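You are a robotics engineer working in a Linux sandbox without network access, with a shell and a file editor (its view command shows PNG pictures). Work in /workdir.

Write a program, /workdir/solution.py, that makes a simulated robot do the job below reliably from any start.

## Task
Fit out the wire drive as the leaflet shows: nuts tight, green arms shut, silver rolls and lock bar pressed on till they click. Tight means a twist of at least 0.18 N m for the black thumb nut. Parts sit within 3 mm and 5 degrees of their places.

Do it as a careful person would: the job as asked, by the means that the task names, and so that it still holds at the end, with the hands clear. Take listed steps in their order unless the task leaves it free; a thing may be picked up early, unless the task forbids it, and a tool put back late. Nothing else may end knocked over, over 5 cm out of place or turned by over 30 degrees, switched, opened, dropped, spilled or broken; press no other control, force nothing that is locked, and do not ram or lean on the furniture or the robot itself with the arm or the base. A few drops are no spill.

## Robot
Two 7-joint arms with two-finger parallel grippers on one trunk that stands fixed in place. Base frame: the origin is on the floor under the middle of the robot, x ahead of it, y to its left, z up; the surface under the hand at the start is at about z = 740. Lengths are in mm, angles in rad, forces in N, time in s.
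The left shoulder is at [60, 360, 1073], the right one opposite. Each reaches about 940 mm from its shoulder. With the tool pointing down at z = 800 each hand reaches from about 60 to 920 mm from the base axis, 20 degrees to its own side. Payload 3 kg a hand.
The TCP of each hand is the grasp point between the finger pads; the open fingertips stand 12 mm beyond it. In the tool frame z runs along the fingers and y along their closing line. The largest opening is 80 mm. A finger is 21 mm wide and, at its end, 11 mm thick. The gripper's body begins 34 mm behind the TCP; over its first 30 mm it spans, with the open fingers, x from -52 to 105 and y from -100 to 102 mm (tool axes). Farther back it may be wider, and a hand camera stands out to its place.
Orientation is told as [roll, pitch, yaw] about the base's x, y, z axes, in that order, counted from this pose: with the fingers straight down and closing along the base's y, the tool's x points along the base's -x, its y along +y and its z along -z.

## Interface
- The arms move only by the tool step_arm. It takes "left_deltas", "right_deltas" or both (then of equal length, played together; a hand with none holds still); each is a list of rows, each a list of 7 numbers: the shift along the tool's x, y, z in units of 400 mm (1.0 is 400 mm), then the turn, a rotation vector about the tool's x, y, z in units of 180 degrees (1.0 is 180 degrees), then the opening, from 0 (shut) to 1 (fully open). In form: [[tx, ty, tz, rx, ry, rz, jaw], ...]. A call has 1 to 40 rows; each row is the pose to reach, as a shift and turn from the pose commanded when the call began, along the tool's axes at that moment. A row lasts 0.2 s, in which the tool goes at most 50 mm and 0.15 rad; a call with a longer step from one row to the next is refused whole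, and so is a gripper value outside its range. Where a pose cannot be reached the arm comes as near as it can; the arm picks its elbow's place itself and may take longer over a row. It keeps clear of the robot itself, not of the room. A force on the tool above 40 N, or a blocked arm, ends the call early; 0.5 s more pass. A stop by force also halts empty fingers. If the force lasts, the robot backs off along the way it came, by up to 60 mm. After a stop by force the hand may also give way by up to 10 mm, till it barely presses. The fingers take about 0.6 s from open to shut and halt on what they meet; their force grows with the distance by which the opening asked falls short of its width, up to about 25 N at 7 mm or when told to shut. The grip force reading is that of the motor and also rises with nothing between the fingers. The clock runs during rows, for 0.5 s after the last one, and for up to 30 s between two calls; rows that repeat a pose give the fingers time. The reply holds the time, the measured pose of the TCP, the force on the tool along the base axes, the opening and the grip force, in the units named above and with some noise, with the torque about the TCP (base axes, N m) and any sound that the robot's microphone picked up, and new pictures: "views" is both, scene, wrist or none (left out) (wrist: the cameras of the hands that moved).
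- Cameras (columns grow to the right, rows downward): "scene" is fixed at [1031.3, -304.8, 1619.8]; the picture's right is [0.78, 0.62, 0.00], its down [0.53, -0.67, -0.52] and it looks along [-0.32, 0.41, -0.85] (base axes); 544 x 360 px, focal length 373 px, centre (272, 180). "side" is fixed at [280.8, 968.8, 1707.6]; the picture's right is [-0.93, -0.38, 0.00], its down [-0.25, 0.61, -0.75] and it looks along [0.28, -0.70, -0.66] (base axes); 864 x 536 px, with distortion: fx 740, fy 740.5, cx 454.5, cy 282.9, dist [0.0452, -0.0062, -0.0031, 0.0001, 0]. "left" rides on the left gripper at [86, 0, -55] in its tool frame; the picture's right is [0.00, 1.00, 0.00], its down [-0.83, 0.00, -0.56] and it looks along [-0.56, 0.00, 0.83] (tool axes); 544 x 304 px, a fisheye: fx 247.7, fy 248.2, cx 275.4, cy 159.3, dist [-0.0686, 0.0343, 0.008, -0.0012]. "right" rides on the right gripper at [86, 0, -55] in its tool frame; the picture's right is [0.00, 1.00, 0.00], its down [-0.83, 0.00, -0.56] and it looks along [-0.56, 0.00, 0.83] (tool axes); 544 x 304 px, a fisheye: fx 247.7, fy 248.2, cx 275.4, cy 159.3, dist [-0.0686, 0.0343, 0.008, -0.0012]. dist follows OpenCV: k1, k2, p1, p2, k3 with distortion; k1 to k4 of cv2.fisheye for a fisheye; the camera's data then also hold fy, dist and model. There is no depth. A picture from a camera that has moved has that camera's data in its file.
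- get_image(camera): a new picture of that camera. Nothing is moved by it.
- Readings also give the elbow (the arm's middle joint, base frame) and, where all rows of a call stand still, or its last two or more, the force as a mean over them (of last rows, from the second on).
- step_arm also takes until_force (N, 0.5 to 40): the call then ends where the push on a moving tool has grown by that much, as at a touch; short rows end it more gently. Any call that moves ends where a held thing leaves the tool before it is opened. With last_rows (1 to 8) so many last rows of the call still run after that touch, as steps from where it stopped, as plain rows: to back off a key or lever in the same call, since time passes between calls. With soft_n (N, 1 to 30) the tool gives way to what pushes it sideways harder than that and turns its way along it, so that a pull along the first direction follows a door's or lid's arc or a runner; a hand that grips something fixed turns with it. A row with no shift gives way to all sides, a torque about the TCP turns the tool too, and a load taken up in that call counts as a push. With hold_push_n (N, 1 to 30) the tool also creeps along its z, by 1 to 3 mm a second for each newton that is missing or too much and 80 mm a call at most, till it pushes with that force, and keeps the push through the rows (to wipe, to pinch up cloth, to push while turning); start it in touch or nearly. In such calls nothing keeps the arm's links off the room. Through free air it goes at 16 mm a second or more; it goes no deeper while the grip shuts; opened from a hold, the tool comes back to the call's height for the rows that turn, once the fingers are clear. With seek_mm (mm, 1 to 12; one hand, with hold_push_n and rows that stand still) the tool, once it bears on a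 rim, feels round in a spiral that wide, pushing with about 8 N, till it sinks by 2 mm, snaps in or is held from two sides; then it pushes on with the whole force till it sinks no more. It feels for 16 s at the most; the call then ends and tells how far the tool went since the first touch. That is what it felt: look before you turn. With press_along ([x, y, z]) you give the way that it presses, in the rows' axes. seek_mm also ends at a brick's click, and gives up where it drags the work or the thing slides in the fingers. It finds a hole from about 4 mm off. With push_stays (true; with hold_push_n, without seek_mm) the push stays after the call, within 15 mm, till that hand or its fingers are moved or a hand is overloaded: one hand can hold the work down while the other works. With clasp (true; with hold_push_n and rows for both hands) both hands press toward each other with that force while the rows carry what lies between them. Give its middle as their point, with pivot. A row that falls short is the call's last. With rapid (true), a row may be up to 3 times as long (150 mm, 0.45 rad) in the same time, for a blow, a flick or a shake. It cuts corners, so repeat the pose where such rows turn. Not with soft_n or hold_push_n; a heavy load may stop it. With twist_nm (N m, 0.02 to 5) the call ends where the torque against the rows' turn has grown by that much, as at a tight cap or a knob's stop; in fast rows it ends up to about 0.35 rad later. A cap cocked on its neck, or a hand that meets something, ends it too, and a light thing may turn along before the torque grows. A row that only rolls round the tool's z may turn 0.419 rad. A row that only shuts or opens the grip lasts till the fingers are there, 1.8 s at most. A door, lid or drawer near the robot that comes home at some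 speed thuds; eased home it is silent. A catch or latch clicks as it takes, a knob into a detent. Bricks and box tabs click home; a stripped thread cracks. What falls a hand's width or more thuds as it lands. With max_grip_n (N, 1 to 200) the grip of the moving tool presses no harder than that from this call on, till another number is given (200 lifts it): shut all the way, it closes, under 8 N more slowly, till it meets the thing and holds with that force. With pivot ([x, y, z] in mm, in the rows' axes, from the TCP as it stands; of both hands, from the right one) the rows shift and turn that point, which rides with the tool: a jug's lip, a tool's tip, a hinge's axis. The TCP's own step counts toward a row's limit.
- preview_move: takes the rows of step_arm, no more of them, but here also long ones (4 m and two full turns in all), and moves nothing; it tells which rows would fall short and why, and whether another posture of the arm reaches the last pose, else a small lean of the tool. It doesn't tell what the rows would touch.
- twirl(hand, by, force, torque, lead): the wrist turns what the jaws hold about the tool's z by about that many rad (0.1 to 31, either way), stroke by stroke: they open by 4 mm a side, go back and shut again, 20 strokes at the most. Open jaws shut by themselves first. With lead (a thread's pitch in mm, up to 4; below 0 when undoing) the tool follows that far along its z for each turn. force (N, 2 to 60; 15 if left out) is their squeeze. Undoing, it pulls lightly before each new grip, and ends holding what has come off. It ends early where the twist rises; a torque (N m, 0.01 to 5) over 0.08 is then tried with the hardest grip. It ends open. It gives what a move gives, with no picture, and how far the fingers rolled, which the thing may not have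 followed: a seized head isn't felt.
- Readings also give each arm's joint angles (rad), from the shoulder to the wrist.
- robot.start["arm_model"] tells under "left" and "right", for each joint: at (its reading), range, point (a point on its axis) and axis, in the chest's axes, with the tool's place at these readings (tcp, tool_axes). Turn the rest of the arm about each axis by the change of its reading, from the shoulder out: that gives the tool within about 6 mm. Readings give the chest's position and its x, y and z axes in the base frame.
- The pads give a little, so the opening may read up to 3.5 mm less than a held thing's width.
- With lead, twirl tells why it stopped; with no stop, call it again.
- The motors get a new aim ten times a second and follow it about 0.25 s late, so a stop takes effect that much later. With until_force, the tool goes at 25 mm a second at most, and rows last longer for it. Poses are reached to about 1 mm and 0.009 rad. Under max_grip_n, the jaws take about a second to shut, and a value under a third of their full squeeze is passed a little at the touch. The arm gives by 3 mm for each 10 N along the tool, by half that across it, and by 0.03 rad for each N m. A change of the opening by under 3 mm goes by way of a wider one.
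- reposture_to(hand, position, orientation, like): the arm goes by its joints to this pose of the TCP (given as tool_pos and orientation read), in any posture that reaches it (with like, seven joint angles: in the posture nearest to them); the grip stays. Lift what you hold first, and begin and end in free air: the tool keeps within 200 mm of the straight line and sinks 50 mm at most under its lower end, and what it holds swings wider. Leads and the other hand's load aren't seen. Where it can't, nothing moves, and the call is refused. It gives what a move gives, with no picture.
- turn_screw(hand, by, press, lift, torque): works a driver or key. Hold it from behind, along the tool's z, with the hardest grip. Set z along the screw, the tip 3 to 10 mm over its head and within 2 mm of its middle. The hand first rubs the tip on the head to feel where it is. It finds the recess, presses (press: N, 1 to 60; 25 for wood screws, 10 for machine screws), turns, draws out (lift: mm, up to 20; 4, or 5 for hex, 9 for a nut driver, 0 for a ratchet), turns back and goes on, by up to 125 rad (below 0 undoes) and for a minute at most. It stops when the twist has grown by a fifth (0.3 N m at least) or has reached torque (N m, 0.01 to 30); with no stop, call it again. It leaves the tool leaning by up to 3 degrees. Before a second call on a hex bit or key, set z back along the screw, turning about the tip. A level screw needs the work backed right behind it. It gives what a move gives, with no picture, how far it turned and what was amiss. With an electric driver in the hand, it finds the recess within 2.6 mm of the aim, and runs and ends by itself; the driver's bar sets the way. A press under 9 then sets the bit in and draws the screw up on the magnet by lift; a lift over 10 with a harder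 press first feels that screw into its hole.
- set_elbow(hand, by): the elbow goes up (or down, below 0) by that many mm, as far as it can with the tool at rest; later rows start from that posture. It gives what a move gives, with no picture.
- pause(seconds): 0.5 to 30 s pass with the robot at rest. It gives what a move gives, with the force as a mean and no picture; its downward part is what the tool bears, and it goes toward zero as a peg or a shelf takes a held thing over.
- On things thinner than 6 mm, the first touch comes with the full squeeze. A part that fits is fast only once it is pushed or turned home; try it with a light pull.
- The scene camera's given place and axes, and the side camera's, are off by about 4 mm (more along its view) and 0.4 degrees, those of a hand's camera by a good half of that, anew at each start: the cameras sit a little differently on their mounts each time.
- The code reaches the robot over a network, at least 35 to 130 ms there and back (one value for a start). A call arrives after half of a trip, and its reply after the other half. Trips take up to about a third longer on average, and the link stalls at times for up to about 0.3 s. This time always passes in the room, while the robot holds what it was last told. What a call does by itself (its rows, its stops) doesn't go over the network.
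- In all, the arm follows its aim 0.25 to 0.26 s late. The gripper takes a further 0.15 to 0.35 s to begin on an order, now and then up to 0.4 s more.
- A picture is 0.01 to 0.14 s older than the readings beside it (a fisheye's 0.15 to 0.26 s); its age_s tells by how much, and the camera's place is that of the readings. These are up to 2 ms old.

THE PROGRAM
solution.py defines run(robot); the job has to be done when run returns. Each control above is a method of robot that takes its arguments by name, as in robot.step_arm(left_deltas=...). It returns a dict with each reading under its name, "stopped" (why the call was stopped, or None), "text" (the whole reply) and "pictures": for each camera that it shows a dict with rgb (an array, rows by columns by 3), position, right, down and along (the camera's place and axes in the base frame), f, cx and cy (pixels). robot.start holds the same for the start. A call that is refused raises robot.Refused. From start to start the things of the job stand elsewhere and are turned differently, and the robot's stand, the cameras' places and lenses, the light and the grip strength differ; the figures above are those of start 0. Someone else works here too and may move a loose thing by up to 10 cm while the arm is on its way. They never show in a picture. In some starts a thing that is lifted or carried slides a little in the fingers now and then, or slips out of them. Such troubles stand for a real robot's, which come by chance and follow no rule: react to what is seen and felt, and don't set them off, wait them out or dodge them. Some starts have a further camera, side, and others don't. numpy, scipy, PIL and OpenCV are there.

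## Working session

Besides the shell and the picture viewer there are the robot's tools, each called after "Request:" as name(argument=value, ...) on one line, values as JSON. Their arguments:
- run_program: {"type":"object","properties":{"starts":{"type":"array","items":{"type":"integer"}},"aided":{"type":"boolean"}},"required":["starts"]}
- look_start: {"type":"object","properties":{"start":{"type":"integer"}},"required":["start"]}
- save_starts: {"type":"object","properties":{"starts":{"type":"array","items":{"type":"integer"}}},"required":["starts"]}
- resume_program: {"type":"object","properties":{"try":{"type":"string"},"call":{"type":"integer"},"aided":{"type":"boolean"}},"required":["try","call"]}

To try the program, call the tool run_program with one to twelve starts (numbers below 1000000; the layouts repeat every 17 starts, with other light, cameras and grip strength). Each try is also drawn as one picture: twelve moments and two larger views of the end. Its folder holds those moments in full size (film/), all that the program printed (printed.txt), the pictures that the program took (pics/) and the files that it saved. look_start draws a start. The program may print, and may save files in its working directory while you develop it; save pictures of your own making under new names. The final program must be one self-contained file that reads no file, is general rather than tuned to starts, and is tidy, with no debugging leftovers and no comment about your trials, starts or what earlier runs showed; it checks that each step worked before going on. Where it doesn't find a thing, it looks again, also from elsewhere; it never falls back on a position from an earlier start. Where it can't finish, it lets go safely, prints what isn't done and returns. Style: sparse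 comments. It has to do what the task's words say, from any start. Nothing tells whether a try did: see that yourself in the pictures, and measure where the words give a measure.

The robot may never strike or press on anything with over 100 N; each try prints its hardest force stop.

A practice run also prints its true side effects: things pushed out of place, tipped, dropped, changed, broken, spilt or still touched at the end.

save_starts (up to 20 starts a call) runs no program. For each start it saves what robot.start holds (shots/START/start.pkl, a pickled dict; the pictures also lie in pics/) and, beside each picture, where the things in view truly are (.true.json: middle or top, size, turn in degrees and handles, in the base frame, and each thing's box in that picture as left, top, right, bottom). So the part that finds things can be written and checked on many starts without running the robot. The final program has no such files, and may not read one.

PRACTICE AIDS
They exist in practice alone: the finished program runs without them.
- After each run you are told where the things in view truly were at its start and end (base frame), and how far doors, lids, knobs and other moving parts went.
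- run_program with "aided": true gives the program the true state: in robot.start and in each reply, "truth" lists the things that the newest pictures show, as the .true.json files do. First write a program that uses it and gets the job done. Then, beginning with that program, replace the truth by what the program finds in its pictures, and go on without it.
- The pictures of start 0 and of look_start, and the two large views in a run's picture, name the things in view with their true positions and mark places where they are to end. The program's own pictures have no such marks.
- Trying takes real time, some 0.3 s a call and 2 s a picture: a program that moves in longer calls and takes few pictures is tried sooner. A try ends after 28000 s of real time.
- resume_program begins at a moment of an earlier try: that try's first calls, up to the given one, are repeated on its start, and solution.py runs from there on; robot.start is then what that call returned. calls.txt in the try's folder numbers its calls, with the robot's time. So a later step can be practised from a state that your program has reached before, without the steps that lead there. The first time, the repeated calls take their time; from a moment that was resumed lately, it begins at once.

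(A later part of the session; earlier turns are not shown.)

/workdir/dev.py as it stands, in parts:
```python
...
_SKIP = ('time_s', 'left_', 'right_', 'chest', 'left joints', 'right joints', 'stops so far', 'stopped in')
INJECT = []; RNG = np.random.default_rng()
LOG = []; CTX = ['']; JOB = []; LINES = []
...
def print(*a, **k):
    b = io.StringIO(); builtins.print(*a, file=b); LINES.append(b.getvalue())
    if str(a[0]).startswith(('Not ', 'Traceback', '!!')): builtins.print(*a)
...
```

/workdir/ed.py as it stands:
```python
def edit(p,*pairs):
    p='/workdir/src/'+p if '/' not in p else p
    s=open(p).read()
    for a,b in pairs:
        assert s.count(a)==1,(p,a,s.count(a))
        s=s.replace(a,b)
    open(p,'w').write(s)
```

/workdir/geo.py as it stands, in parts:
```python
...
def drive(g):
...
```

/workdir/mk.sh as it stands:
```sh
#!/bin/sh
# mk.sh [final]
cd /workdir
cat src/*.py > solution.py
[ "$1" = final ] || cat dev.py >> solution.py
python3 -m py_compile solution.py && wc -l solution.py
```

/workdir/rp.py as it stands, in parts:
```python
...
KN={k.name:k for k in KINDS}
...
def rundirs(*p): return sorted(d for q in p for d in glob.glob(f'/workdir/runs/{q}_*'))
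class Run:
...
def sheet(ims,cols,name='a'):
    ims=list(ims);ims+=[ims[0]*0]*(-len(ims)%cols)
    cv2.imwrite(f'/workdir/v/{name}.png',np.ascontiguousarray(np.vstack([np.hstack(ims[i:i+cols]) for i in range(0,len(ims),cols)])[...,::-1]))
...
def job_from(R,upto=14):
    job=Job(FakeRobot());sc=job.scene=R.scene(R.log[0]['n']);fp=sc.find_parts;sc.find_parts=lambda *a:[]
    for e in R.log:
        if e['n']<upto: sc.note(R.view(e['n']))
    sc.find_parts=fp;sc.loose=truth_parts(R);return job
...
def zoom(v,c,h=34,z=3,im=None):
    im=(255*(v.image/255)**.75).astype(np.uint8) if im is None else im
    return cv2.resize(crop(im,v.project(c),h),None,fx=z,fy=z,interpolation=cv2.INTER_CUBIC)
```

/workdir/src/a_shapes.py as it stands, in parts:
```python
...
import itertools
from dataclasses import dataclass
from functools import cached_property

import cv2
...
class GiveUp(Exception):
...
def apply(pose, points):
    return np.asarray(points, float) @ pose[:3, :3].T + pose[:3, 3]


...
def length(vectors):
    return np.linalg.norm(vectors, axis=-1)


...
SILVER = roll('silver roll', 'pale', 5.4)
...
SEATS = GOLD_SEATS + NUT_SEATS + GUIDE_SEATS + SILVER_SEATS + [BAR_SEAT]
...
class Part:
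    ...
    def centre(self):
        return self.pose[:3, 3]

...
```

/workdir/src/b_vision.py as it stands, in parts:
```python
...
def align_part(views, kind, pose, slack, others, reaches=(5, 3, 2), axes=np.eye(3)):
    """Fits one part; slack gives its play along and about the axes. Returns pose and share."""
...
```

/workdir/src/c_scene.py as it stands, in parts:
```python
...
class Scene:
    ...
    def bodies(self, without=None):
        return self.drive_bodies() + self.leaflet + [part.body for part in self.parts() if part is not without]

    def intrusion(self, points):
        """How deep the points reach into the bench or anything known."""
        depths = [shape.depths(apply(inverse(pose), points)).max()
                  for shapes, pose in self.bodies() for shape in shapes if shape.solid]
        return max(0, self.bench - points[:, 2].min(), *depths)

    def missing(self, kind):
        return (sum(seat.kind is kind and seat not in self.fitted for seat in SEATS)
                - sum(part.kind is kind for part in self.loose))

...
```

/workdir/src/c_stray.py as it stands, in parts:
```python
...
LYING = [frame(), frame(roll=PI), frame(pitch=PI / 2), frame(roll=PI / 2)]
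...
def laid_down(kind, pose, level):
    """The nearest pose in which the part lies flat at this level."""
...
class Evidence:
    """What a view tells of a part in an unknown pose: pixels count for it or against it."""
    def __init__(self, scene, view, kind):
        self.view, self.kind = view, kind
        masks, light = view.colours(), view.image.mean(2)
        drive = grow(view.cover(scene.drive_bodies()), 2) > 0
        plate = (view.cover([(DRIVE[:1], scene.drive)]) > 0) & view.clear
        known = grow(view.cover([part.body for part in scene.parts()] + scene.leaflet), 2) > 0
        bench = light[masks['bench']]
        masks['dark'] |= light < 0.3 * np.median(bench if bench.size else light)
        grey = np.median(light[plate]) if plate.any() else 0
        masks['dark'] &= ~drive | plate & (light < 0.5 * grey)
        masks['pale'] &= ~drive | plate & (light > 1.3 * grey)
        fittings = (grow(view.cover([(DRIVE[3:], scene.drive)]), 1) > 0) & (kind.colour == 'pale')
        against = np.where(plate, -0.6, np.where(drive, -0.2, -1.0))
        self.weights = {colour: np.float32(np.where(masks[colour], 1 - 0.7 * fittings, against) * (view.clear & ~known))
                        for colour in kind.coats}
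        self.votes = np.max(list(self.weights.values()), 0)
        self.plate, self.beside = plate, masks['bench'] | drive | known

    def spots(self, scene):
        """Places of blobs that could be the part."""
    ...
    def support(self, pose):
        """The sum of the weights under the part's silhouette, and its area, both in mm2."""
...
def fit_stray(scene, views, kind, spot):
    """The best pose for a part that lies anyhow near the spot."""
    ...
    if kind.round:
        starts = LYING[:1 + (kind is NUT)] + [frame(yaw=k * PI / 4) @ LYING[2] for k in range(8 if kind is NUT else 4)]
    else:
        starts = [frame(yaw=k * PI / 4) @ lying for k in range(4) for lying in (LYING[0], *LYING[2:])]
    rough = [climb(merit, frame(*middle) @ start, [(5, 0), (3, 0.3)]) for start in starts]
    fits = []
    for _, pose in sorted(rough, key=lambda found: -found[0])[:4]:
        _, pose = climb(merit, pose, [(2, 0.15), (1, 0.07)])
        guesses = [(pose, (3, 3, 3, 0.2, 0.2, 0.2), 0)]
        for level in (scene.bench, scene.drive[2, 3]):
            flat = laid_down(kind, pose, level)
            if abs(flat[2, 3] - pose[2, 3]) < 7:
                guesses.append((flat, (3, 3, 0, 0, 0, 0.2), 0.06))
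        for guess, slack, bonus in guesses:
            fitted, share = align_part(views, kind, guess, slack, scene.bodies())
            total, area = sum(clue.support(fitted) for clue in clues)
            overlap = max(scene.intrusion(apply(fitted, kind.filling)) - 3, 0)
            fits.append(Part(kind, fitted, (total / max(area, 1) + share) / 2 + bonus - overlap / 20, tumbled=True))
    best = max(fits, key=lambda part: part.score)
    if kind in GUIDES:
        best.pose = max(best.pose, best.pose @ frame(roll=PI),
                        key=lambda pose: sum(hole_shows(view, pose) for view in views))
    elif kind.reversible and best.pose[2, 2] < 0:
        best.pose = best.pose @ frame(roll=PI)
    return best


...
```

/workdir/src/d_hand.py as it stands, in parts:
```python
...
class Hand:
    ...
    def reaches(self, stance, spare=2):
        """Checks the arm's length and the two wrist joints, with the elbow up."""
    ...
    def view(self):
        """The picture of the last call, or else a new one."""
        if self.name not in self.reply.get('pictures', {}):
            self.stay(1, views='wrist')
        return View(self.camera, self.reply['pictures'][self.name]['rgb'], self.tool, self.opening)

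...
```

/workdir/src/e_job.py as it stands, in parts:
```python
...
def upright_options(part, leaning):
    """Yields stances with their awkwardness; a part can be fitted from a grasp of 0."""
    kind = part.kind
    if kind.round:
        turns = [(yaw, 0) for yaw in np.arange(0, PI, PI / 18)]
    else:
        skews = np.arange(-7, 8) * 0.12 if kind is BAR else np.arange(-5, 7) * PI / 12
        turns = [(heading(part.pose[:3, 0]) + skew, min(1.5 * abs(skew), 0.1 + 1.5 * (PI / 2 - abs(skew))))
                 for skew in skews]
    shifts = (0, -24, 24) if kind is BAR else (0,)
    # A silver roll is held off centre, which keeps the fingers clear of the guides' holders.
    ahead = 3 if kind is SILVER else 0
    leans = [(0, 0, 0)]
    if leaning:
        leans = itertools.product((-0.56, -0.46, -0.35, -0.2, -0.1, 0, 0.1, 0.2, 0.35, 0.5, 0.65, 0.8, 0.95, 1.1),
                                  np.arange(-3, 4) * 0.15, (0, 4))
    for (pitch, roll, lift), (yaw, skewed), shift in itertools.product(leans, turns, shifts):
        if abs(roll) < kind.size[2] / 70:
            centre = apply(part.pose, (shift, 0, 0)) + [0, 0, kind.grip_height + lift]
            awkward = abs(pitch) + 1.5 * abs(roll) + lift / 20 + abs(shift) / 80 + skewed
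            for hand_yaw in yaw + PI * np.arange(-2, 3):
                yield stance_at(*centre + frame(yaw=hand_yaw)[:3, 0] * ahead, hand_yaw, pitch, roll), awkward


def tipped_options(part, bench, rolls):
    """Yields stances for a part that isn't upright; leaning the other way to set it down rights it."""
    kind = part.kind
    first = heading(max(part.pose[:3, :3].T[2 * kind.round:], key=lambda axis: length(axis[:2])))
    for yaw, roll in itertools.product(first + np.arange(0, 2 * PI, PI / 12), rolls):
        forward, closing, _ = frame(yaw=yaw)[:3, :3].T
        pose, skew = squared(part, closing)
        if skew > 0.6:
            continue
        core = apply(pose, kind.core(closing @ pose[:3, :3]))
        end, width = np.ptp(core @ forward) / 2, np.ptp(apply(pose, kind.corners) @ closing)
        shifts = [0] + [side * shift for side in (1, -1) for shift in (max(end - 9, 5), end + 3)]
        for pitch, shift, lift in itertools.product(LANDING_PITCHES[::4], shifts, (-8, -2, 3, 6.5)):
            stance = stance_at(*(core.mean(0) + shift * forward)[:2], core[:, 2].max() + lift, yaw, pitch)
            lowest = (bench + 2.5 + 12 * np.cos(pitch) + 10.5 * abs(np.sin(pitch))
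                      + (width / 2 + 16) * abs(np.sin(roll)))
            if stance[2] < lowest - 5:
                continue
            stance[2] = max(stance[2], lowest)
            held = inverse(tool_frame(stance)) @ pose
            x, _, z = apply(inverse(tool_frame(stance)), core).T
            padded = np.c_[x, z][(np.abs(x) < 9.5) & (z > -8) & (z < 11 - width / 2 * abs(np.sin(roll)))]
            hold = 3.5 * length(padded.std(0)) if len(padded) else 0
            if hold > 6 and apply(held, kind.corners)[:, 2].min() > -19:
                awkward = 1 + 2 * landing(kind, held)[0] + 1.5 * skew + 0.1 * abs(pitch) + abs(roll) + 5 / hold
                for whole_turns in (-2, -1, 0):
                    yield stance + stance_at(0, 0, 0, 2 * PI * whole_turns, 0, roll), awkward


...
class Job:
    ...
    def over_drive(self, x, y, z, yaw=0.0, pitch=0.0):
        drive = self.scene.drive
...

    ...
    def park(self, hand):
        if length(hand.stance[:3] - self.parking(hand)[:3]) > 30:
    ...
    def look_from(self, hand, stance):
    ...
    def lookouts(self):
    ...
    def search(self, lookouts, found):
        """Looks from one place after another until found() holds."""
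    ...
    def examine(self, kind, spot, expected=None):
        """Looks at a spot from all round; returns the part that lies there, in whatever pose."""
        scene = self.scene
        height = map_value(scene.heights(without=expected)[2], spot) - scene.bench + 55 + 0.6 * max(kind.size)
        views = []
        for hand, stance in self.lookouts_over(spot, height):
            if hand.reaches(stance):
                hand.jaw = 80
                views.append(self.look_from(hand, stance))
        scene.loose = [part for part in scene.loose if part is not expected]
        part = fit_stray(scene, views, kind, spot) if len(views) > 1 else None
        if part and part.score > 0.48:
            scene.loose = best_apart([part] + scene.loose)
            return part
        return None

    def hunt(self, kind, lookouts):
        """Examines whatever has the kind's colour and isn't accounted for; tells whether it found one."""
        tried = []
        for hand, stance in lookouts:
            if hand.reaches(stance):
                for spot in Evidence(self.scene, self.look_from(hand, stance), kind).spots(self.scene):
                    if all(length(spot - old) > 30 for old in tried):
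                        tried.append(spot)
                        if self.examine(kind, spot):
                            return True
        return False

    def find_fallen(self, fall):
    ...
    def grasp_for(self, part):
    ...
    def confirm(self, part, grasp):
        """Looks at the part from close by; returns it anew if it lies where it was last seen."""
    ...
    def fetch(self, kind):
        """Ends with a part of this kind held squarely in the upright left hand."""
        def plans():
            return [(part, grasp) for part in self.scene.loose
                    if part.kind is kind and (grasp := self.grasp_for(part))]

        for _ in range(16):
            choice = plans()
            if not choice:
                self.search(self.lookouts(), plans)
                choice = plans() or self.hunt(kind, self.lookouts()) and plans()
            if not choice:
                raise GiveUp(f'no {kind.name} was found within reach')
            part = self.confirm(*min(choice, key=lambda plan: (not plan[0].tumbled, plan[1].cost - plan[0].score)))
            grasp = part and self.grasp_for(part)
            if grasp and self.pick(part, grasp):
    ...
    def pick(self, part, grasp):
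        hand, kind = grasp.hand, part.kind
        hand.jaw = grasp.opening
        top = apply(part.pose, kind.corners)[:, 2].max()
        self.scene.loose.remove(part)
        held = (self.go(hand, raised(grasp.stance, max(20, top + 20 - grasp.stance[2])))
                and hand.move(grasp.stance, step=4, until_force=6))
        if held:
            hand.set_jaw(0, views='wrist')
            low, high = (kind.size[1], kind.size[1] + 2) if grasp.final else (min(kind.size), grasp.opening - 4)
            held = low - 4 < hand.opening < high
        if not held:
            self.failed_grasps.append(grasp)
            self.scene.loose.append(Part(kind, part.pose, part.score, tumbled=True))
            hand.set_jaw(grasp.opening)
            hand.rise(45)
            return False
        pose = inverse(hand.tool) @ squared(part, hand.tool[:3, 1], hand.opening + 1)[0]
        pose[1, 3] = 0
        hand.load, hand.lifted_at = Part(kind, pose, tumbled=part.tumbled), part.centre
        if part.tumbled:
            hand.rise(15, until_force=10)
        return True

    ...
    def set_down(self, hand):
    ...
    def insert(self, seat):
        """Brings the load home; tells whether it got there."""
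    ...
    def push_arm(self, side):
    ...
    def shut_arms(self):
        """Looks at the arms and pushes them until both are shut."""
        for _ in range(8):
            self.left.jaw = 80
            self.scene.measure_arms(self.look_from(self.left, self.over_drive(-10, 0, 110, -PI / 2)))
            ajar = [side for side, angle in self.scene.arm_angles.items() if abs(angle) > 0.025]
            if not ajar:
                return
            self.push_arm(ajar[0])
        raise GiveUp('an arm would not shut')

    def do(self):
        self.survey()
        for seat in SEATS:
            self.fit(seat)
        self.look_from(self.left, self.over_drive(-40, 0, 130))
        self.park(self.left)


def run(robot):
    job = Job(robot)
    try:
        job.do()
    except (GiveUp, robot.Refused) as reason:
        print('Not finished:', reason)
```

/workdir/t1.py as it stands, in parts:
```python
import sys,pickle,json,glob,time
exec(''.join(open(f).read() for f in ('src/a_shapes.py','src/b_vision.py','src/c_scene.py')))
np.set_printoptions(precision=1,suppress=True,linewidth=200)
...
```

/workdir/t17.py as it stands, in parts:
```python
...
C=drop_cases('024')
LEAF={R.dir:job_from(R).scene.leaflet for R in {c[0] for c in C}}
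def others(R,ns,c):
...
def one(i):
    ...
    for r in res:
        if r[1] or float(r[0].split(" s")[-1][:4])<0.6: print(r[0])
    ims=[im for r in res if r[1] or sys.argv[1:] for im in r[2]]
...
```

```bash
cd /workdir; cat > /tmp/e1.py <<'EOF'
import sys; sys.path.insert(0,'/workdir')
from ed import edit
edit('e_job.py',
("""        shifts = [0] + [side * shift for side in (1, -1) for shift in (max(end - 9, 5), end + 3)]
""","""        shifts = [0] + [side * shift for side in (1, -1) for shift in (max(end - 9, 5), end + 3)[:2 - kind.round]]
"""),
('''        """Examines whatever has the kind's colour and isn't accounted for; tells whether it found one."""
        tried = []
        for hand, stance in lookouts:
            if hand.reaches(stance):
                for spot in Evidence(self.scene, self.look_from(hand, stance), kind).spots(self.scene):
                    if all(length(spot - old) > 30 for old in tried):
                        tried.append(spot)
                        if self.examine(kind, spot):
                            return True
        return False
''','''        """Examines whatever has the kind's colour and isn't accounted for; keeps the best match."""
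        scene, tried, found = self.scene, [], []

        def convinced():
            return any(part.score > 0.65 for part in found)

        for hand, stance in lookouts:
            if hand.reaches(stance) and not convinced():
                for spot in Evidence(scene, self.look_from(hand, stance), kind).spots(scene):
                    if all(length(spot - old) > 30 for old in tried) and not convinced():
                        tried.append(spot)
                        found += filter(None, [self.examine(kind, spot)])
        found.sort(key=lambda part: -part.score)
        scene.loose = [part for part in scene.loose if part not in found[1:]]
        return bool(found)
'''),
('''        def plans():
            return [(part, grasp) for part in self.scene.loose
                    if part.kind is kind and (grasp := self.grasp_for(part))]

        for _ in range(16):
            choice = plans()
            if not choice:
                self.search(self.lookouts(), plans)
                choice = plans() or self.hunt(kind, self.lookouts()) and plans()
            if not choice:
                raise GiveUp(f'no {kind.name} was found within reach')
            part = self.confirm(*min(choice, key=lambda plan: (not plan[0].tumbled, plan[1].cost - plan[0].score)))
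''','''        def plans():
            return [(part, planned(part)) for part in self.scene.loose if part.kind is kind and planned(part)]

        for _ in range(20):
            planned = cache(self.grasp_for)
            self.search(self.lookouts(), plans)
            if not plans():
                if self.hunt(kind, self.lookouts()):
                    continue
                raise GiveUp(f'no {kind.name} was found within reach')
            part = self.confirm(*min(plans(), key=lambda plan: (not plan[0].tumbled, plan[1].cost - plan[0].score)))
'''),
('''        self.look_from(self.left, self.over_drive(-40, 0, 130))
        self.park(self.left)


def run(robot):
    job = Job(robot)
    try:
        job.do()
    except (GiveUp, robot.Refused) as reason:
        print('Not finished:', reason)
''','''
    def stand_down(self):
        """Puts down whatever is held and takes the hands clear."""
        for hand in (self.left, self.right):
            if hand.load:
                with suppress(Dropped):
                    self.set_down(hand)
        for hand in (self.left, self.right):
            hand.jaw = 80
            if self.scene.drive is not None:
                self.park(hand)


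def run(robot):
    job = Job(robot)
    try:
        job.do()
    except (GiveUp, robot.Refused) as reason:
        undone = [seat.label for seat in SEATS if seat not in job.scene.fitted]
        undone += ['arms shut'] * bool(job.scene.open_arms())
        print(f'Not done: {", ".join(undone)}; {reason}')
    with suppress(GiveUp, robot.Refused):
        job.stand_down()
'''),
("""            ajar = [side for side, angle in self.scene.arm_angles.items() if abs(angle) > 0.025]
            if not ajar:
                return
            self.push_arm(ajar[0])
""","""            if not self.scene.open_arms():
                return
            self.push_arm(self.scene.open_arms()[0])
"""))
edit('c_scene.py',("""    def missing(self, kind):
""","""    def open_arms(self):
        return [side for side, angle in self.arm_angles.items() if abs(angle) > 0.025]

    def missing(self, kind):
"""))
edit('a_shapes.py',("""from dataclasses import dataclass
from functools import cached_property
""","""from contextlib import suppress
from dataclasses import dataclass
from functools import cache, cached_property
"""))
EOF
python3 /tmp/e1.py; python3 --version; export OMP_NUM_THREADS=1 OPENBLAS_NUM_THREADS=1; python3 t24.py; sed -i 's/float(r\[0\].split(" s")\[-1\]\[:4\])<0.6/float(r[0].split(" s")[-1][:4])<0.7/' t17.py; time python3 t17.py
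```

```text
Python 3.13.15
[[  0.14   0.84   0.52 840.99]
 [  0.09   0.51  -0.85 184.25]
 [ -0.99   0.16  -0.   752.91]
 [  0.     0.     0.     1.  ]] 0.762163543531434
('left', array([845.26, 186.86, 762.42,   0.55,  -0.1 ,   0.  ]), np.float64(4.496312536384403), np.float64(38.000000000000455)) 2.1352200508117676
4471
(np.float64(13.878970155150796), 'left', array([845.26, 186.86, 770.92,   0.55,   0.  ,  -0.2 ]), np.float64(44.088720585630085))
(np.float64(13.807331373580155), 'left', array([837.55, 180.62, 770.92,  -2.33,   0.  ,   0.  ]), np.float64(43.437020435175214))
(np.float64(13.395071105885108), 'left', array([844.44, 187.87, 770.92,   0.81,   0.  ,  -0.2 ]), np.float64(48.96012219884528))
10 white guide z752 e[0.2 0.4 0. ] t90/90 s0.62 7s
13 gold roll z759 e[-0.2 -0.2  0.1] t3/3 s0.64 5s
14 silver roll z790 e[ 10.4  18.1 -36.2] t70/168 s-0.20 3s BAD
16 thumb nut z776 e[ 0.6  0.1 -0.2] t1/0 s0.57 9s
18 white guide z797 e[-0.2 -0.1 -0.8] t0/0 s0.66 7s
19 yellow guide z746 e[ 0.2 -0.3 -0.8] t90/90 s0.68 8s
21 silver roll z786 e[ 0.5  0.8 -2.2] t44/180 s0.20 4s BAD
25 white guide z757 e[0.3 0.2 2. ] t0/0 s0.53 8s
31 thumb nut z797 e[ 0.4  0.4 -0.1] t37/37 s0.69 11s
34 yellow guide z769 e[0.1 0.1 0.3] t0/0 s0.56 5s
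37 silver roll z786 e[-0.3 -0.1  0.6] t0/180 s0.56 4s
41 white guide z797 e[ 0.  -0.3 -1.1] t0/0 s0.61 6s
44 silver roll z786 e[-0.2 -0.1 -1.1] t0/0 s0.60 4s
47 blue guide z757 e[-0.1 -0.2 -0.5] t0/0 s0.57 5s
real	3m17.432s
user	6m11.202s
sys	0m3.159s
```

```bash
cd /workdir; export OMP_NUM_THREADS=1 OPENBLAS_NUM_THREADS=1; cat > t25.py <<'EOF'
from t17 import *
ims=[]
for i in (14,21,37,44):
    R,k,c,t,ns=C[i]
    sc=R.scene(ns[0]);sc.leaflet=LEAF[R.dir];sc.loose=others(R,ns,c);vs=[R.view(n) for n in ns[:4]]
    print(i,c,t['tilt'],sc.arm_angles,[s.label for s in sc.fitted])
    for v in vs:
        e=Evidence(sc,v,k);w=np.dstack([np.clip(-e.votes,0,1)*160,np.clip(e.votes,0,1)*255,e.votes*0]).astype(np.uint8)
        ims+=[zoom(v,c,50,2),zoom(v,c,50,2,w)]
sheet(ims,8)
EOF
python3 t25.py
```

```text
14 [667.  69. 790.] 168 {1: np.float64(0.7805369226859774), -1: np.float64(0.7889314594852759)} []
21 [746.   8. 786.] 180 {1: np.float64(0.7853204781625882), -1: np.float64(0.789758710484326)} []
37 [746.  28. 786.] 180 {1: np.float64(0.7854059943153259), -1: np.float64(0.7874417790354745)} []
44 [666. -52. 786.] 0 {1: np.float64(0.7848265730593849), -1: np.float64(0.7879207751715012)} []
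```

View /workdir/v/a.png

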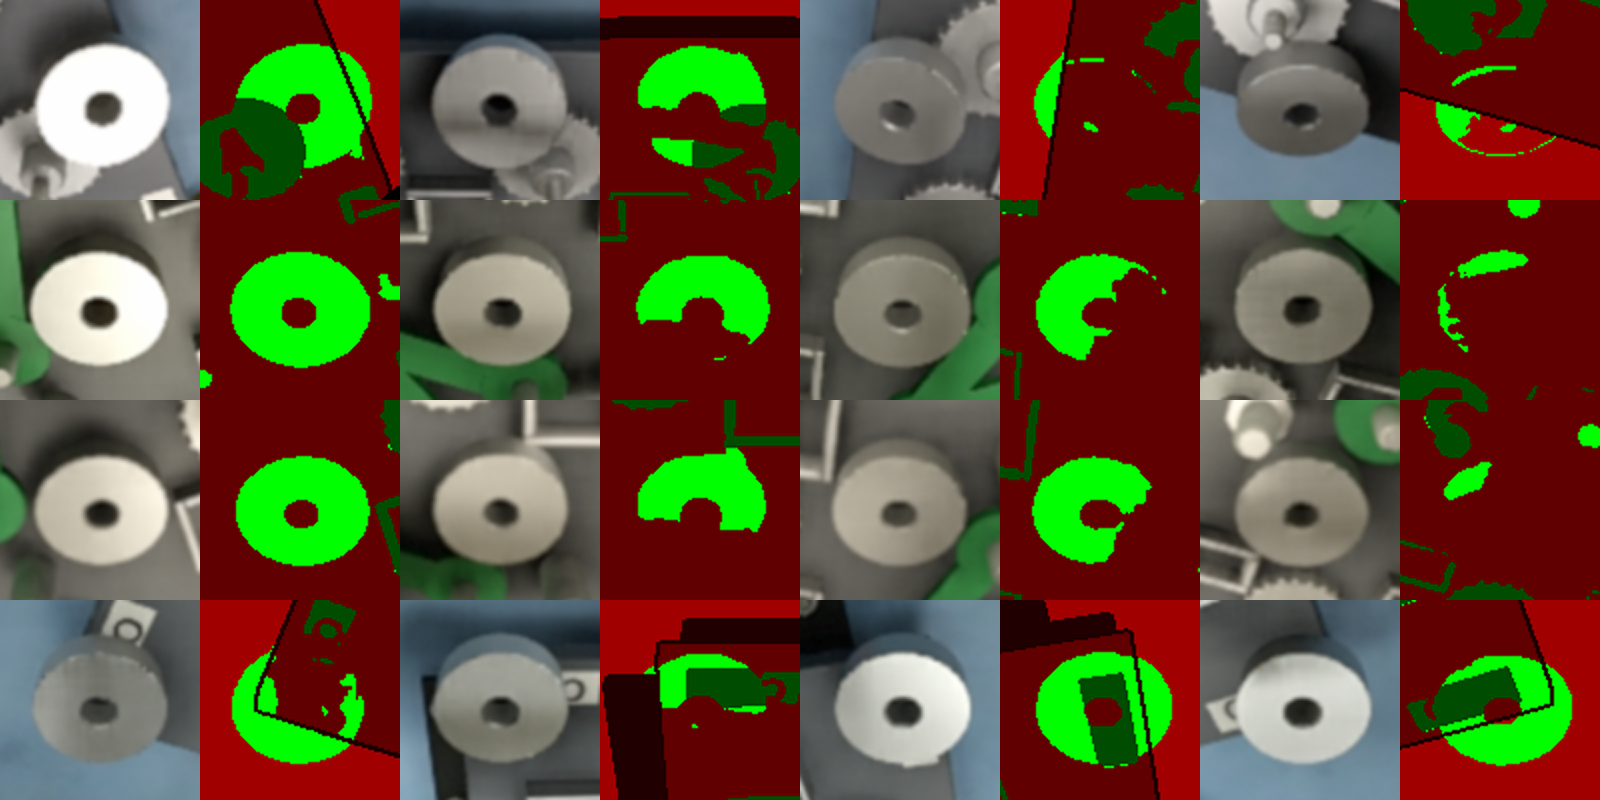

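```bash
cd /workdir; export OMP_NUM_THREADS=1 OPENBLAS_NUM_THREADS=1; python3 - <<'EOF'
from ed import edit
edit('c_stray.py',("""        against = np.where(plate, -0.6, np.where(drive, -0.2, -1.0))
""","""        against = np.where(plate, -0.6, np.where(drive, -0.2, -1.0))
        if kind is SILVER:
            # From some sides bare metal is as grey as the plate.
            against[drive & (light > 0.7 * grey) & ~masks['green'] & ~masks['bench']] = 0
"""))
EOF
cat > t26.py <<'EOF'
from rp import *
from multiprocessing import Pool
def one(a):
    d,kn=a;k=KN[kn]
    R=Run(d);job=job_from(R);sc=job.scene
    ns=[e['n'] for e in R.log if 'find_drive' in e['where']][-5:]
    vs=[R.view(n) for n in ns];sp=[]
    for v in vs:
        for s in Evidence(sc,v,k).spots(sc):
            if all(length(s-o)>30 for o in sp) and length(s[:2]-sc.drive[:2,3])<170: sp.append(s)
    out=[]
    for s in sp:
        p=fit_stray(sc,vs,k,s);out.append((round(p.score,2),p.centre.astype(int).tolist()))
    return d[-8:],kn,out
if __name__=='__main__':
    D=rundirs('026')[::2]
    for r in Pool(2).map(one,[(d,k) for d in D for k in ('white guide','silver roll','thumb nut')],1):
        if r[2]: print(r[0],r[1],[(float(a),b) for a,b in r[2]])
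EOF
python3 - <<'EOF'
import subprocess
from t17 import *
I=[str(i) for i,c in enumerate(C) if c[1] is SILVER];print(I)
print(subprocess.run(['python3','t17.py']+I,capture_output=True,text=True).stdout)
EOF
time python3 t26.py
```

```text
['6', '14', '21', '29', '37', '44', '50']
14 silver roll z790 e[-0.6 -0.2 -4. ] t0/168 s0.34 5s BAD
21 silver roll z786 e[ 0.6 -0.1 -0.8] t0/180 s0.64 5s
37 silver roll z786 e[-0.3 -0.1  0.6] t0/180 s0.67 6s
44 silver roll z786 e[-0.2 -0.1 -1.1] t0/0 s0.66 6s

_start35 white guide [(-2.16, [705, 176, 701]), (0.12, [729, 162, 753])]
_start35 silver roll [(-0.92, [705, 164, 724]), (-1.08, [704, 166, 721])]
_start35 thumb nut [(-0.48, [713, 24, 753]), (-0.53, [720, 28, 741])]
_start38 white guide [(0.19, [665, 138, 769]), (0.15, [668, 139, 780]), (0.13, [750, 155, 772])]
_start38 silver roll [(-1.53, [701, 174, 716]), (-1.95, [698, 175, 707]), (0.08, [725, 162, 743])]
_start38 thumb nut [(-0.56, [719, -42, 743])]
_start41 white guide [(0.04, [692, 158, 756]), (0.29, [697, 162, 746])]
_start41 silver roll [(-0.61, [704, 163, 731]), (-0.61, [705, 165, 733])]
_start41 thumb nut [(-0.31, [820, -7, 771]), (-1.07, [728, -72, 731])]
_start43 white guide [(0.13, [742, 165, 746]), (0.1, [665, 141, 779]), (-0.09, [741, 164, 744]), (-0.2, [740, 165, 743])]
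_start43 silver roll [(-0.56, [712, 165, 740]), (0.14, [674, 145, 774]), (-1.7, [702, 179, 716]), (-1.04, [705, 172, 726])]
_start43 thumb nut [(-0.48, [716, 33, 743]), (-0.48, [717, 33, 743]), (-0.03, [830, 1, 781]), (-0.51, [716, 33, 743])]
_start47 white guide [(0.06, [746, 159, 756]), (0.1, [666, 141, 779]), (0.29, [751, 163, 751])]
_start47 silver roll [(0.32, [737, 158, 760]), (-2.65, [699, 189, 697]), (0.49, [738, 158, 758])]
_start47 thumb nut [(-0.64, [718, -40, 738]), (0.13, [703, 43, 791]), (0.09, [835, -2, 786])]
_start49 white guide [(-1.74, [707, 160, 706]), (-1.76, [707, 161, 706])]
_start49 silver roll [(-0.9, [708, 163, 729]), (-1.04, [707, 164, 725])]
_start49 thumb nut [(-0.49, [725, -48, 753])]
real	2m54.319s
user	5m33.534s
sys	0m4.850s
```

```bash
cd /workdir; export OMP_NUM_THREADS=1 OPENBLAS_NUM_THREADS=1; python3 - <<'EOF'
from ed import edit
edit('c_stray.py',("""        guesses = [(pose, (3, 3, 3, 0.2, 0.2, 0.2), 0)]
        for level in (scene.bench, scene.drive[2, 3]):
            flat = laid_down(kind, pose, level)
            if abs(flat[2, 3] - pose[2, 3]) < 7:
                guesses.append((flat, (3, 3, 0, 0, 0, 0.2), 0.06))
        for guess, slack, bonus in guesses:
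            fitted, share = align_part(views, kind, guess, slack, scene.bodies())
            total, area = sum(clue.support(fitted) for clue in clues)
            overlap = max(scene.intrusion(apply(fitted, kind.filling)) - 3, 0)
            fits.append(Part(kind, fitted, (total / max(area, 1) + share) / 2 + bonus - overlap / 20, tumbled=True))
    best = max(fits, key=lambda part: part.score)
""","""        fits.append(refined(pose))
        for level in (scene.bench, scene.drive[2, 3]):
            flat = laid_down(kind, pose, level)
            if abs(flat[2, 3] - pose[2, 3]) < 7:
                fits.append(refined(flat, (3, 3, 0, 0, 0, 0.2), bonus=0.06))
    best = max(fits, key=lambda part: part.score)
    best = max(best, refined(best.pose, reaches=(8, 6, 4, 3, 2)), key=lambda part: part.score)
"""),("""    if kind.round:
        starts = LYING""","""    def refined(guess, slack=(3, 3, 3, 0.2, 0.2, 0.2), reaches=(5, 3, 2), bonus=0.0):
        pose, share = align_part(views, kind, guess, slack, scene.bodies(), reaches)
        total, area = sum(clue.support(pose) for clue in clues)
        overlap = max(scene.intrusion(apply(pose, kind.filling)) - 3, 0)
        return Part(kind, pose, (total / max(area, 1) + share) / 2 + bonus - overlap / 20, tumbled=True)

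    if kind.round:
        starts = LYING"""))
edit('e_job.py',("part.score > 0.65 for part in found","part.score > 0.55 for part in found"),
("if part and part.score > 0.48:","if part and part.score > 0.36:"),
("""            self.scene.loose.append(Part(kind, part.pose, part.score, tumbled=True))
""","""            if part.score > 0.48:
                self.scene.loose.append(Part(kind, part.pose, part.score, tumbled=True))
"""))
EOF
sed -i 's/<0.7: print/<0.6: print/' t17.py; time python3 t17.py
```

```text
14 silver roll z790 e[ 0.1 -0.4 -0.3] t11/168 s0.57 4s
16 thumb nut z776 e[ 0.6  0.1 -0.2] t1/0 s0.57 9s
25 white guide z757 e[0.3 0.2 2. ] t0/0 s0.53 7s
34 yellow guide z769 e[0.1 0.1 0.3] t0/0 s0.56 5s
47 blue guide z757 e[-0.1 -0.2 -0.5] t0/0 s0.57 5s
real	3m23.885s
user	6m21.432s
sys	0m3.324s
```

```bash
cd /workdir; sed -i 's/^INJECT = \[\]; RNG = np.random.default_rng()/RNG = np.random.default_rng(); N_INJECT = 3\n_W = np.array([0.3, 0.3, 1, 1, 1.5, 1.5, 1.5, 0.7, 0.7, 1.5]); INJECT = [SEATS[i].label for i in sorted(RNG.choice(10, N_INJECT, replace=False, p=_W \/ _W.sum()))]/' dev.py; grep -n INJECT dev.py | head -3; ./mk.sh
```

```text
8:RNG = np.random.default_rng(); N_INJECT = 3
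9:_W = np.array([0.3, 0.3, 1, 1, 1.5, 1.5, 1.5, 0.7, 0.7, 1.5]); INJECT = [SEATS[i].label for i in sorted(RNG.choice(10, N_INJECT, replace=False, p=_W / _W.sum()))]
25:            if INJECT and name == 'step_arm' and CTX[0] == INJECT[0] and 'insert>go' in _where() and 'left_deltas' in kw and JOB[0].left.load:
1726 solution.py
```

Request:
run_program(starts=[214,200,201,202,203,205], aided=true)

```text
start 214: the program ran to its end; ended at 1119 s after 251 calls; force stops 0; side effects: none; picture: runs/027_start214/film.png
truly, at the start (base frame, mm): gold drive roll middle [703.0, 258.0, 746.0], turned -112.0 degrees; gold drive roll middle [670.0, 341.0, 746.0], turned -106.0 degrees; blue wire guide middle [813.0, 400.0, 757.0], turned -121.0 degrees; yellow wire guide middle [734.0, 332.0, 757.0], turned -98.0 degrees; white wire guide middle [849.0, 279.0, 757.0], turned -96.0 degrees; black thumb nut middle [803.0, 263.0, 752.0], turned -92.0 degrees; silver pressure roll middle [622.0, -128.0, 746.0], turned -60.0 degrees; black thumb nut middle [803.0, 347.0, 752.0], turned -69.0 degrees; silver pressure roll middle [661.0, -279.0, 746.0], turned -111.0 degrees; red lock bar middle [898.0, -193.0, 748.0], turned -80.0 degrees; right pressure arm middle [789.0, -12.0, 787.0], turned to 45.0 degrees (shut 0.0, open 45.0); left pressure arm middle [789.0, 112.0, 787.0], turned to 45.0 degrees (shut 0.0, open 45.0)
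truly, at the end (base frame, mm): gold drive roll middle [694.0, 86.0, 792.0], turned -152.0 degrees; gold drive roll middle [694.0, 14.0, 792.0], turned -146.0 degrees; blue wire guide middle [715.0, 128.0, 797.0], turned -90.0 degrees; yellow wire guide middle [715.0, 50.0, 797.0], turned -90.0 degrees; white wire guide middle [715.0, -28.0, 797.0], turned 90.0 degrees; black thumb nut middle [695.0, 14.0, 810.0], turned -147.0 degrees; silver pressure roll middle [736.0, 86.0, 792.0], turned 10.0 degrees; black thumb nut middle [695.0, 86.0, 810.0], turned -127.0 degrees; silver pressure roll middle [736.0, 14.0, 792.0], turned -61.0 degrees; red lock bar middle [779.0, 50.0, 812.0], turned -90.0 degrees
truly, parts that move: right pressure arm turns from 0 (shut) to 45 (open) degrees: 45 at the start, -0 to 45 on the way, 0.3 at the end; left pressure arm turns from 0 (shut) to 45 (open) degrees: 45 at the start, -0 to 45 on the way, 0.3 at the end
!! INJECT 57 right thumb nut
!! EX 66 thumb 715 153 732 t9 s-0.85 ?
!! EX 72 thumb 797 255 751 t0 s0.84 e1 t0
!! EX 78 thumb 797 256 751 t0 s0.85 e1 t0
!! INJECT 98 blue guide
!! EX 107 blue 765 271 756 t0 s0.77 e1 t0
!! EX 113 blue 765 271 756 t0 s0.75 e1 t0
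!! INJECT 173 left silver roll
!! EX 183 silver 621 -128 745 t0 s0.83 e1 t0
!! EX 192 silver 621 -129 745 t0 s0.79 e1 t0
cpu 134 wall 829 pics 111

start 200: the program ran to its end; ended at 1125 s after 262 calls; force stops 0; side effects: none; picture: runs/027_start200/film.png
truly, at the start (base frame, mm): gold drive roll middle [634.0, 219.0, 746.0], turned -76.0 degrees; gold drive roll middle [583.0, 350.0, 746.0], turned -95.0 degrees; blue wire guide middle [775.0, 308.0, 757.0], turned -124.0 degrees; yellow wire guide middle [939.0, 241.0, 757.0], turned -98.0 degrees; white wire guide middle [806.0, 202.0, 757.0], turned -76.0 degrees; black thumb nut middle [753.0, 255.0, 752.0], turned -75.0 degrees; silver pressure roll middle [639.0, -141.0, 746.0], turned -104.0 degrees; black thumb nut middle [812.0, 377.0, 752.0], turned -80.0 degrees; silver pressure roll middle [601.0, -245.0, 746.0], turned -115.0 degrees; red lock bar middle [782.0, -169.0, 748.0], turned -123.0 degrees; left pressure arm middle [789.0, 112.0, 787.0], turned to 45.0 degrees (shut 0.0, open 45.0); right pressure arm middle [789.0, -12.0, 787.0], turned to 45.0 degrees (shut 0.0, open 45.0)
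truly, at the end (base frame, mm): gold drive roll middle [695.0, 86.0, 792.0], turned -115.0 degrees; gold drive roll middle [695.0, 14.0, 792.0], turned -135.0 degrees; blue wire guide middle [715.0, 128.0, 797.0], turned -90.0 degrees; yellow wire guide middle [715.0, 50.0, 797.0], turned -90.0 degrees; white wire guide middle [715.0, -28.0, 797.0], turned -90.0 degrees; black thumb nut middle [694.0, 86.0, 810.0], turned -135.0 degrees; silver pressure roll middle [736.0, 86.0, 792.0], turned -44.0 degrees; black thumb nut middle [695.0, 14.0, 810.0], turned -138.0 degrees; silver pressure roll middle [735.0, 14.0, 792.0], turned -65.0 degrees; red lock bar middle [779.0, 50.0, 812.0], turned -90.0 degrees
truly, parts that move: left pressure arm turns from 0 (shut) to 45 (open) degrees: 45 at the start, -0 to 45 on the way, 0.2 at the end; right pressure arm turns from 0 (shut) to 45 (open) degrees: 45 at the start, -0 to 45 on the way, -0 at the end
!! INJECT 30 right gold roll
!! EX 39 gold 583 350 745 t0 s0.87 e1 t0
!! EX 45 gold 583 350 745 t0 s0.89 e1 t0
!! INJECT 94 blue guide
!! EX 103 blue 740 214 756 t0 s0.76 e1 t0
!! EX 109 blue 740 214 756 t0 s0.76 e1 t0
!! INJECT 148 yellow guide
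!! EX 157 yellow 820 271 756 t0 s0.74 e1 t0
!! EX 163 yellow 819 271 756 t0 s0.79 e1 t0
!! EX 234 lock 721 -210 747 t0 s0.85 e1 t0
!! EX 248 lock 625 -149 747 t0 s0.97 e1 t0
cpu 134 wall 834 pics 114

start 201: the program ran to its end; ended at 1250 s after 291 calls; force stops 0; side effects: none; picture: runs/027_start201/film.png
truly, at the start (base frame, mm): gold drive roll middle [649.0, 187.0, 746.0], turned -111.0 degrees; gold drive roll middle [705.0, 348.0, 746.0], turned -67.0 degrees; blue wire guide middle [827.0, 383.0, 757.0], turned -90.0 degrees; yellow wire guide middle [847.0, 204.0, 757.0], turned -62.0 degrees; white wire guide middle [828.0, 263.0, 757.0], turned -51.0 degrees; black thumb nut middle [760.0, 267.0, 752.0], turned -99.0 degrees; silver pressure roll middle [608.0, -69.0, 746.0], turned -103.0 degrees; black thumb nut middle [683.0, 260.0, 752.0], turned -92.0 degrees; silver pressure roll middle [727.0, -188.0, 746.0], turned -85.0 degrees; red lock bar middle [793.0, -132.0, 748.0], turned -106.0 degrees; right pressure arm middle [789.0, -12.0, 787.0], turned to 45.0 degrees (shut 0.0, open 45.0); left pressure arm middle [789.0, 112.0, 787.0], turned to 45.0 degrees (shut 0.0, open 45.0)
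truly, at the end (base frame, mm): gold drive roll middle [695.0, 14.0, 792.0], turned -151.0 degrees; gold drive roll middle [694.0, 86.0, 792.0], turned -107.0 degrees; blue wire guide middle [715.0, 128.0, 797.0], turned -90.0 degrees; yellow wire guide middle [715.0, 50.0, 797.0], turned 90.0 degrees; white wire guide middle [715.0, -28.0, 797.0], turned -90.0 degrees; black thumb nut middle [694.0, 86.0, 810.0], turned -154.0 degrees; silver pressure roll middle [736.0, 86.0, 792.0], turned -93.0 degrees; black thumb nut middle [694.0, 14.0, 810.0], turned -150.0 degrees; silver pressure roll middle [736.0, 14.0, 792.0], turned -26.0 degrees; red lock bar middle [779.0, 50.0, 812.0], turned -90.0 degrees
truly, parts that move: right pressure arm turns from 0 (shut) to 45 (open) degrees: 45 at the start, -0 to 45 on the way, 0.6 at the end; left pressure arm turns from 0 (shut) to 45 (open) degrees: 45 at the start, -0 to 45 on the way, 0 at the end
!! INJECT 50 left thumb nut
!! EX 59 thumb 717 147 733 t5 s-0.62 ?
!! EX 65 thumb 760 266 750 t0 s0.78 e1 t0
!! EX 71 thumb 760 266 750 t0 s0.83 e1 t0
!! INJECT 115 blue guide
!! EX 124 blue 785 331 755 t0 s0.79 e1 t0
!! EX 130 blue 785 331 755 t0 s0.80 e1 t0
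!! INJECT 154 white guide
!! EX 163 white 663 133 765 t47 s0.08 ?
!! EX 169 white 799 251 755 t0 s0.73 e1 t0
!! EX 175 white 799 251 755 t0 s0.75 e1 t0
!! EX 196 yellow 846 204 755 t0 s0.67 e1 t0
!! EX 211 yellow 807 211 755 t0 s0.84 e1 t0
cpu 173 wall 969 pics 132

start 202: the program ran to its end; ended at 1040 s after 241 calls; force stops 0; side effects: none; picture: runs/027_start202/film.png
truly, at the start (base frame, mm): gold drive roll middle [677.0, 241.0, 746.0], turned -120.0 degrees; gold drive roll middle [689.0, 310.0, 746.0], turned -66.0 degrees; blue wire guide middle [860.0, 417.0, 757.0], turned -118.0 degrees; yellow wire guide middle [814.0, 284.0, 757.0], turned -109.0 degrees; white wire guide middle [774.0, 267.0, 757.0], turned -83.0 degrees; black thumb nut middle [736.0, 234.0, 752.0], turned -87.0 degrees; silver pressure roll middle [668.0, -131.0, 746.0], turned -103.0 degrees; black thumb nut middle [770.0, 318.0, 752.0], turned -101.0 degrees; silver pressure roll middle [693.0, -275.0, 746.0], turned -71.0 degrees; red lock bar middle [767.0, -148.0, 748.0], turned -102.0 degrees; right pressure arm middle [789.0, -12.0, 787.0], turned to 45.0 degrees (shut 0.0, open 45.0); left pressure arm middle [789.0, 112.0, 787.0], turned to 45.0 degrees (shut 0.0, open 45.0)
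truly, at the end (base frame, mm): gold drive roll middle [695.0, 86.0, 792.0], turned -160.0 degrees; gold drive roll middle [694.0, 14.0, 792.0], turned -106.0 degrees; blue wire guide middle [715.0, 128.0, 797.0], turned -90.0 degrees; yellow wire guide middle [715.0, 50.0, 797.0], turned -90.0 degrees; white wire guide middle [715.0, -28.0, 797.0], turned -90.0 degrees; black thumb nut middle [694.0, 86.0, 810.0], turned -140.0 degrees; silver pressure roll middle [736.0, 86.0, 792.0], turned -33.0 degrees; black thumb nut middle [695.0, 14.0, 810.0], turned -157.0 degrees; silver pressure roll middle [736.0, 14.0, 792.0], turned -21.0 degrees; red lock bar middle [779.0, 50.0, 812.0], turned -90.0 degrees
truly, parts that move: right pressure arm turns from 0 (shut) to 45 (open) degrees: 45 at the start, -0 to 45 on the way, 0.3 at the end; left pressure arm turns from 0 (shut) to 45 (open) degrees: 45 at the start, -0 to 45 on the way, 0.2 at the end
!! INJECT 40 left thumb nut
!! EX 49 thumb 693 137 791 t0 s0.73 e0 t0
!! EX 55 thumb 693 137 791 t0 s0.76 e0 t0
!! INJECT 102 blue guide
!! EX 111 blue 796 429 756 t0 s0.76 e0 t0
!! EX 117 blue 796 429 756 t0 s0.76 e1 t0
!! INJECT 133 white guide
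!! EX 142 white 772 260 756 t0 s0.65 e1 t0
!! EX 148 white 772 259 756 t0 s0.64 e0 t0
cpu 130 wall 807 pics 104

start 203: the program ran to its end; ended at 1047 s after 236 calls; force stops 0; side effects: none; picture: runs/027_start203/film.png
truly, at the start (base frame, mm): gold drive roll middle [622.0, 239.0, 746.0], turned -56.0 degrees; gold drive roll middle [695.0, 325.0, 746.0], turned -74.0 degrees; blue wire guide middle [750.0, 371.0, 757.0], turned -90.0 degrees; yellow wire guide middle [944.0, 286.0, 757.0], turned -59.0 degrees; white wire guide middle [781.0, 228.0, 757.0], turned -109.0 degrees; black thumb nut middle [735.0, 250.0, 752.0], turned -96.0 degrees; silver pressure roll middle [662.0, -154.0, 746.0], turned -97.0 degrees; black thumb nut middle [794.0, 351.0, 752.0], turned -118.0 degrees; silver pressure roll middle [598.0, -155.0, 746.0], turned -68.0 degrees; red lock bar middle [831.0, -168.0, 748.0], turned -71.0 degrees; right pressure arm middle [789.0, -12.0, 787.0], turned to 45.0 degrees (shut 0.0, open 45.0); left pressure arm middle [789.0, 112.0, 787.0], turned to 45.0 degrees (shut 0.0, open 45.0)
truly, at the end (base frame, mm): gold drive roll middle [694.0, 14.0, 792.0], turned -97.0 degrees; gold drive roll middle [694.0, 86.0, 792.0], turned -114.0 degrees; blue wire guide middle [715.0, 128.0, 797.0], turned -90.0 degrees; yellow wire guide middle [715.0, 50.0, 797.0], turned -90.0 degrees; white wire guide middle [715.0, -28.0, 797.0], turned -90.0 degrees; black thumb nut middle [694.0, 86.0, 810.0], turned -156.0 degrees; silver pressure roll middle [736.0, 86.0, 792.0], turned -46.0 degrees; black thumb nut middle [695.0, 14.0, 810.0], turned -177.0 degrees; silver pressure roll middle [736.0, 14.0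, 792.0], turned -17.0 degrees; red lock bar middle [779.0, 50.0, 812.0], turned -90.0 degrees
truly, parts that move: right pressure arm turns from 0 (shut) to 45 (open) degrees: 45 at the start, -0 to 45 on the way, 0.1 at the end; left pressure arm turns from 0 (shut) to 45 (open) degrees: 45 at the start, -0 to 45 on the way, 0.5 at the end
!! INJECT 74 blue guide
!! EX 83 blue 748 362 756 t0 s0.81 e1 t0
!! EX 89 blue 748 362 756 t0 s0.76 e0 t0
!! INJECT 126 yellow guide
!! EX 135 yellow 814 282 756 t0 s0.76 e0 t0
!! EX 141 yellow 815 282 756 t0 s0.80 e0 t0
!! INJECT 184 right silver roll
!! EX 194 silver 602 -153 745 t0 s0.84 e0 t0
!! EX 203 silver 602 -153 745 t0 s0.79 e1 t0
cpu 108 wall 751 pics 102

start 205: the program ran to its end; ended at 1233 s after 298 calls; force stops 0; side effects: none; picture: runs/027_start205/film.png
truly, at the start (base frame, mm): gold drive roll middle [704.0, 237.0, 746.0], turned -71.0 degrees; gold drive roll middle [761.0, 390.0, 746.0], turned -109.0 degrees; blue wire guide middle [821.0, 396.0, 757.0], turned -90.0 degrees; yellow wire guide middle [769.0, 263.0, 757.0], turned -75.0 degrees; white wire guide middle [825.0, 296.0, 757.0], turned -88.0 degrees; black thumb nut middle [841.0, 194.0, 752.0], turned -119.0 degrees; silver pressure roll middle [606.0, -136.0, 746.0], turned -96.0 degrees; black thumb nut middle [770.0, 326.0, 752.0], turned -105.0 degrees; silver pressure roll middle [726.0, -290.0, 746.0], turned -95.0 degrees; red lock bar middle [820.0, -126.0, 748.0], turned -56.0 degrees; right pressure arm middle [789.0, -12.0, 787.0], turned to 45.0 degrees (shut 0.0, open 45.0); left pressure arm middle [789.0, 112.0, 787.0], turned to 45.0 degrees (shut 0.0, open 45.0)
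truly, at the end (base frame, mm): gold drive roll middle [695.0, 86.0, 792.0], turned -101.0 degrees; gold drive roll middle [695.0, 14.0, 792.0], turned -149.0 degrees; blue wire guide middle [715.0, 128.0, 797.0], turned -90.0 degrees; yellow wire guide middle [715.0, 50.0, 797.0], turned -90.0 degrees; white wire guide middle [715.0, -28.0, 797.0], turned -90.0 degrees; black thumb nut middle [695.0, 14.0, 810.0], turned -153.0 degrees; silver pressure roll middle [737.0, 86.0, 792.0], turned -35.0 degrees; black thumb nut middle [694.0, 86.0, 810.0], turned -163.0 degrees; silver pressure roll middle [735.0, 14.0, 792.0], turned -45.0 degrees; red lock bar middle [779.0, 50.0, 812.0], turned -91.0 degrees
truly, parts that move: right pressure arm turns from 0 (shut) to 45 (open) degrees: 45 at the start, -0 to 45 on the way, -0 at the end; left pressure arm turns from 0 (shut) to 45 (open) degrees: 45 at the start, -0 to 45 on the way, 1 at the end
!! INJECT 40 left thumb nut
!! EX 49 thumb 717 148 728 t10 s-1.02 ?
!! EX 55 thumb 766 321 751 t0 s0.81 e1 t0
!! EX 61 thumb 767 321 751 t0 s0.79 e1 t0
!! INJECT 108 blue guide
!! EX 117 blue 816 389 756 t0 s0.77 e0 t0
!! EX 123 blue 816 390 756 t0 s0.76 e1 t0
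!! INJECT 238 lock bar
!! EX 248 lock 641 -132 747 t0 s0.92 e1 t0
!! EX 257 lock 641 -132 747 t0 s0.91 e1 t0
!! EX 269 lock 641 -132 747 t0 s0.89 e1 t0
!! EX 284 lock 639 -134 746 t0 s0.87 e2 t0
cpu 165 wall 956 pics 128
```

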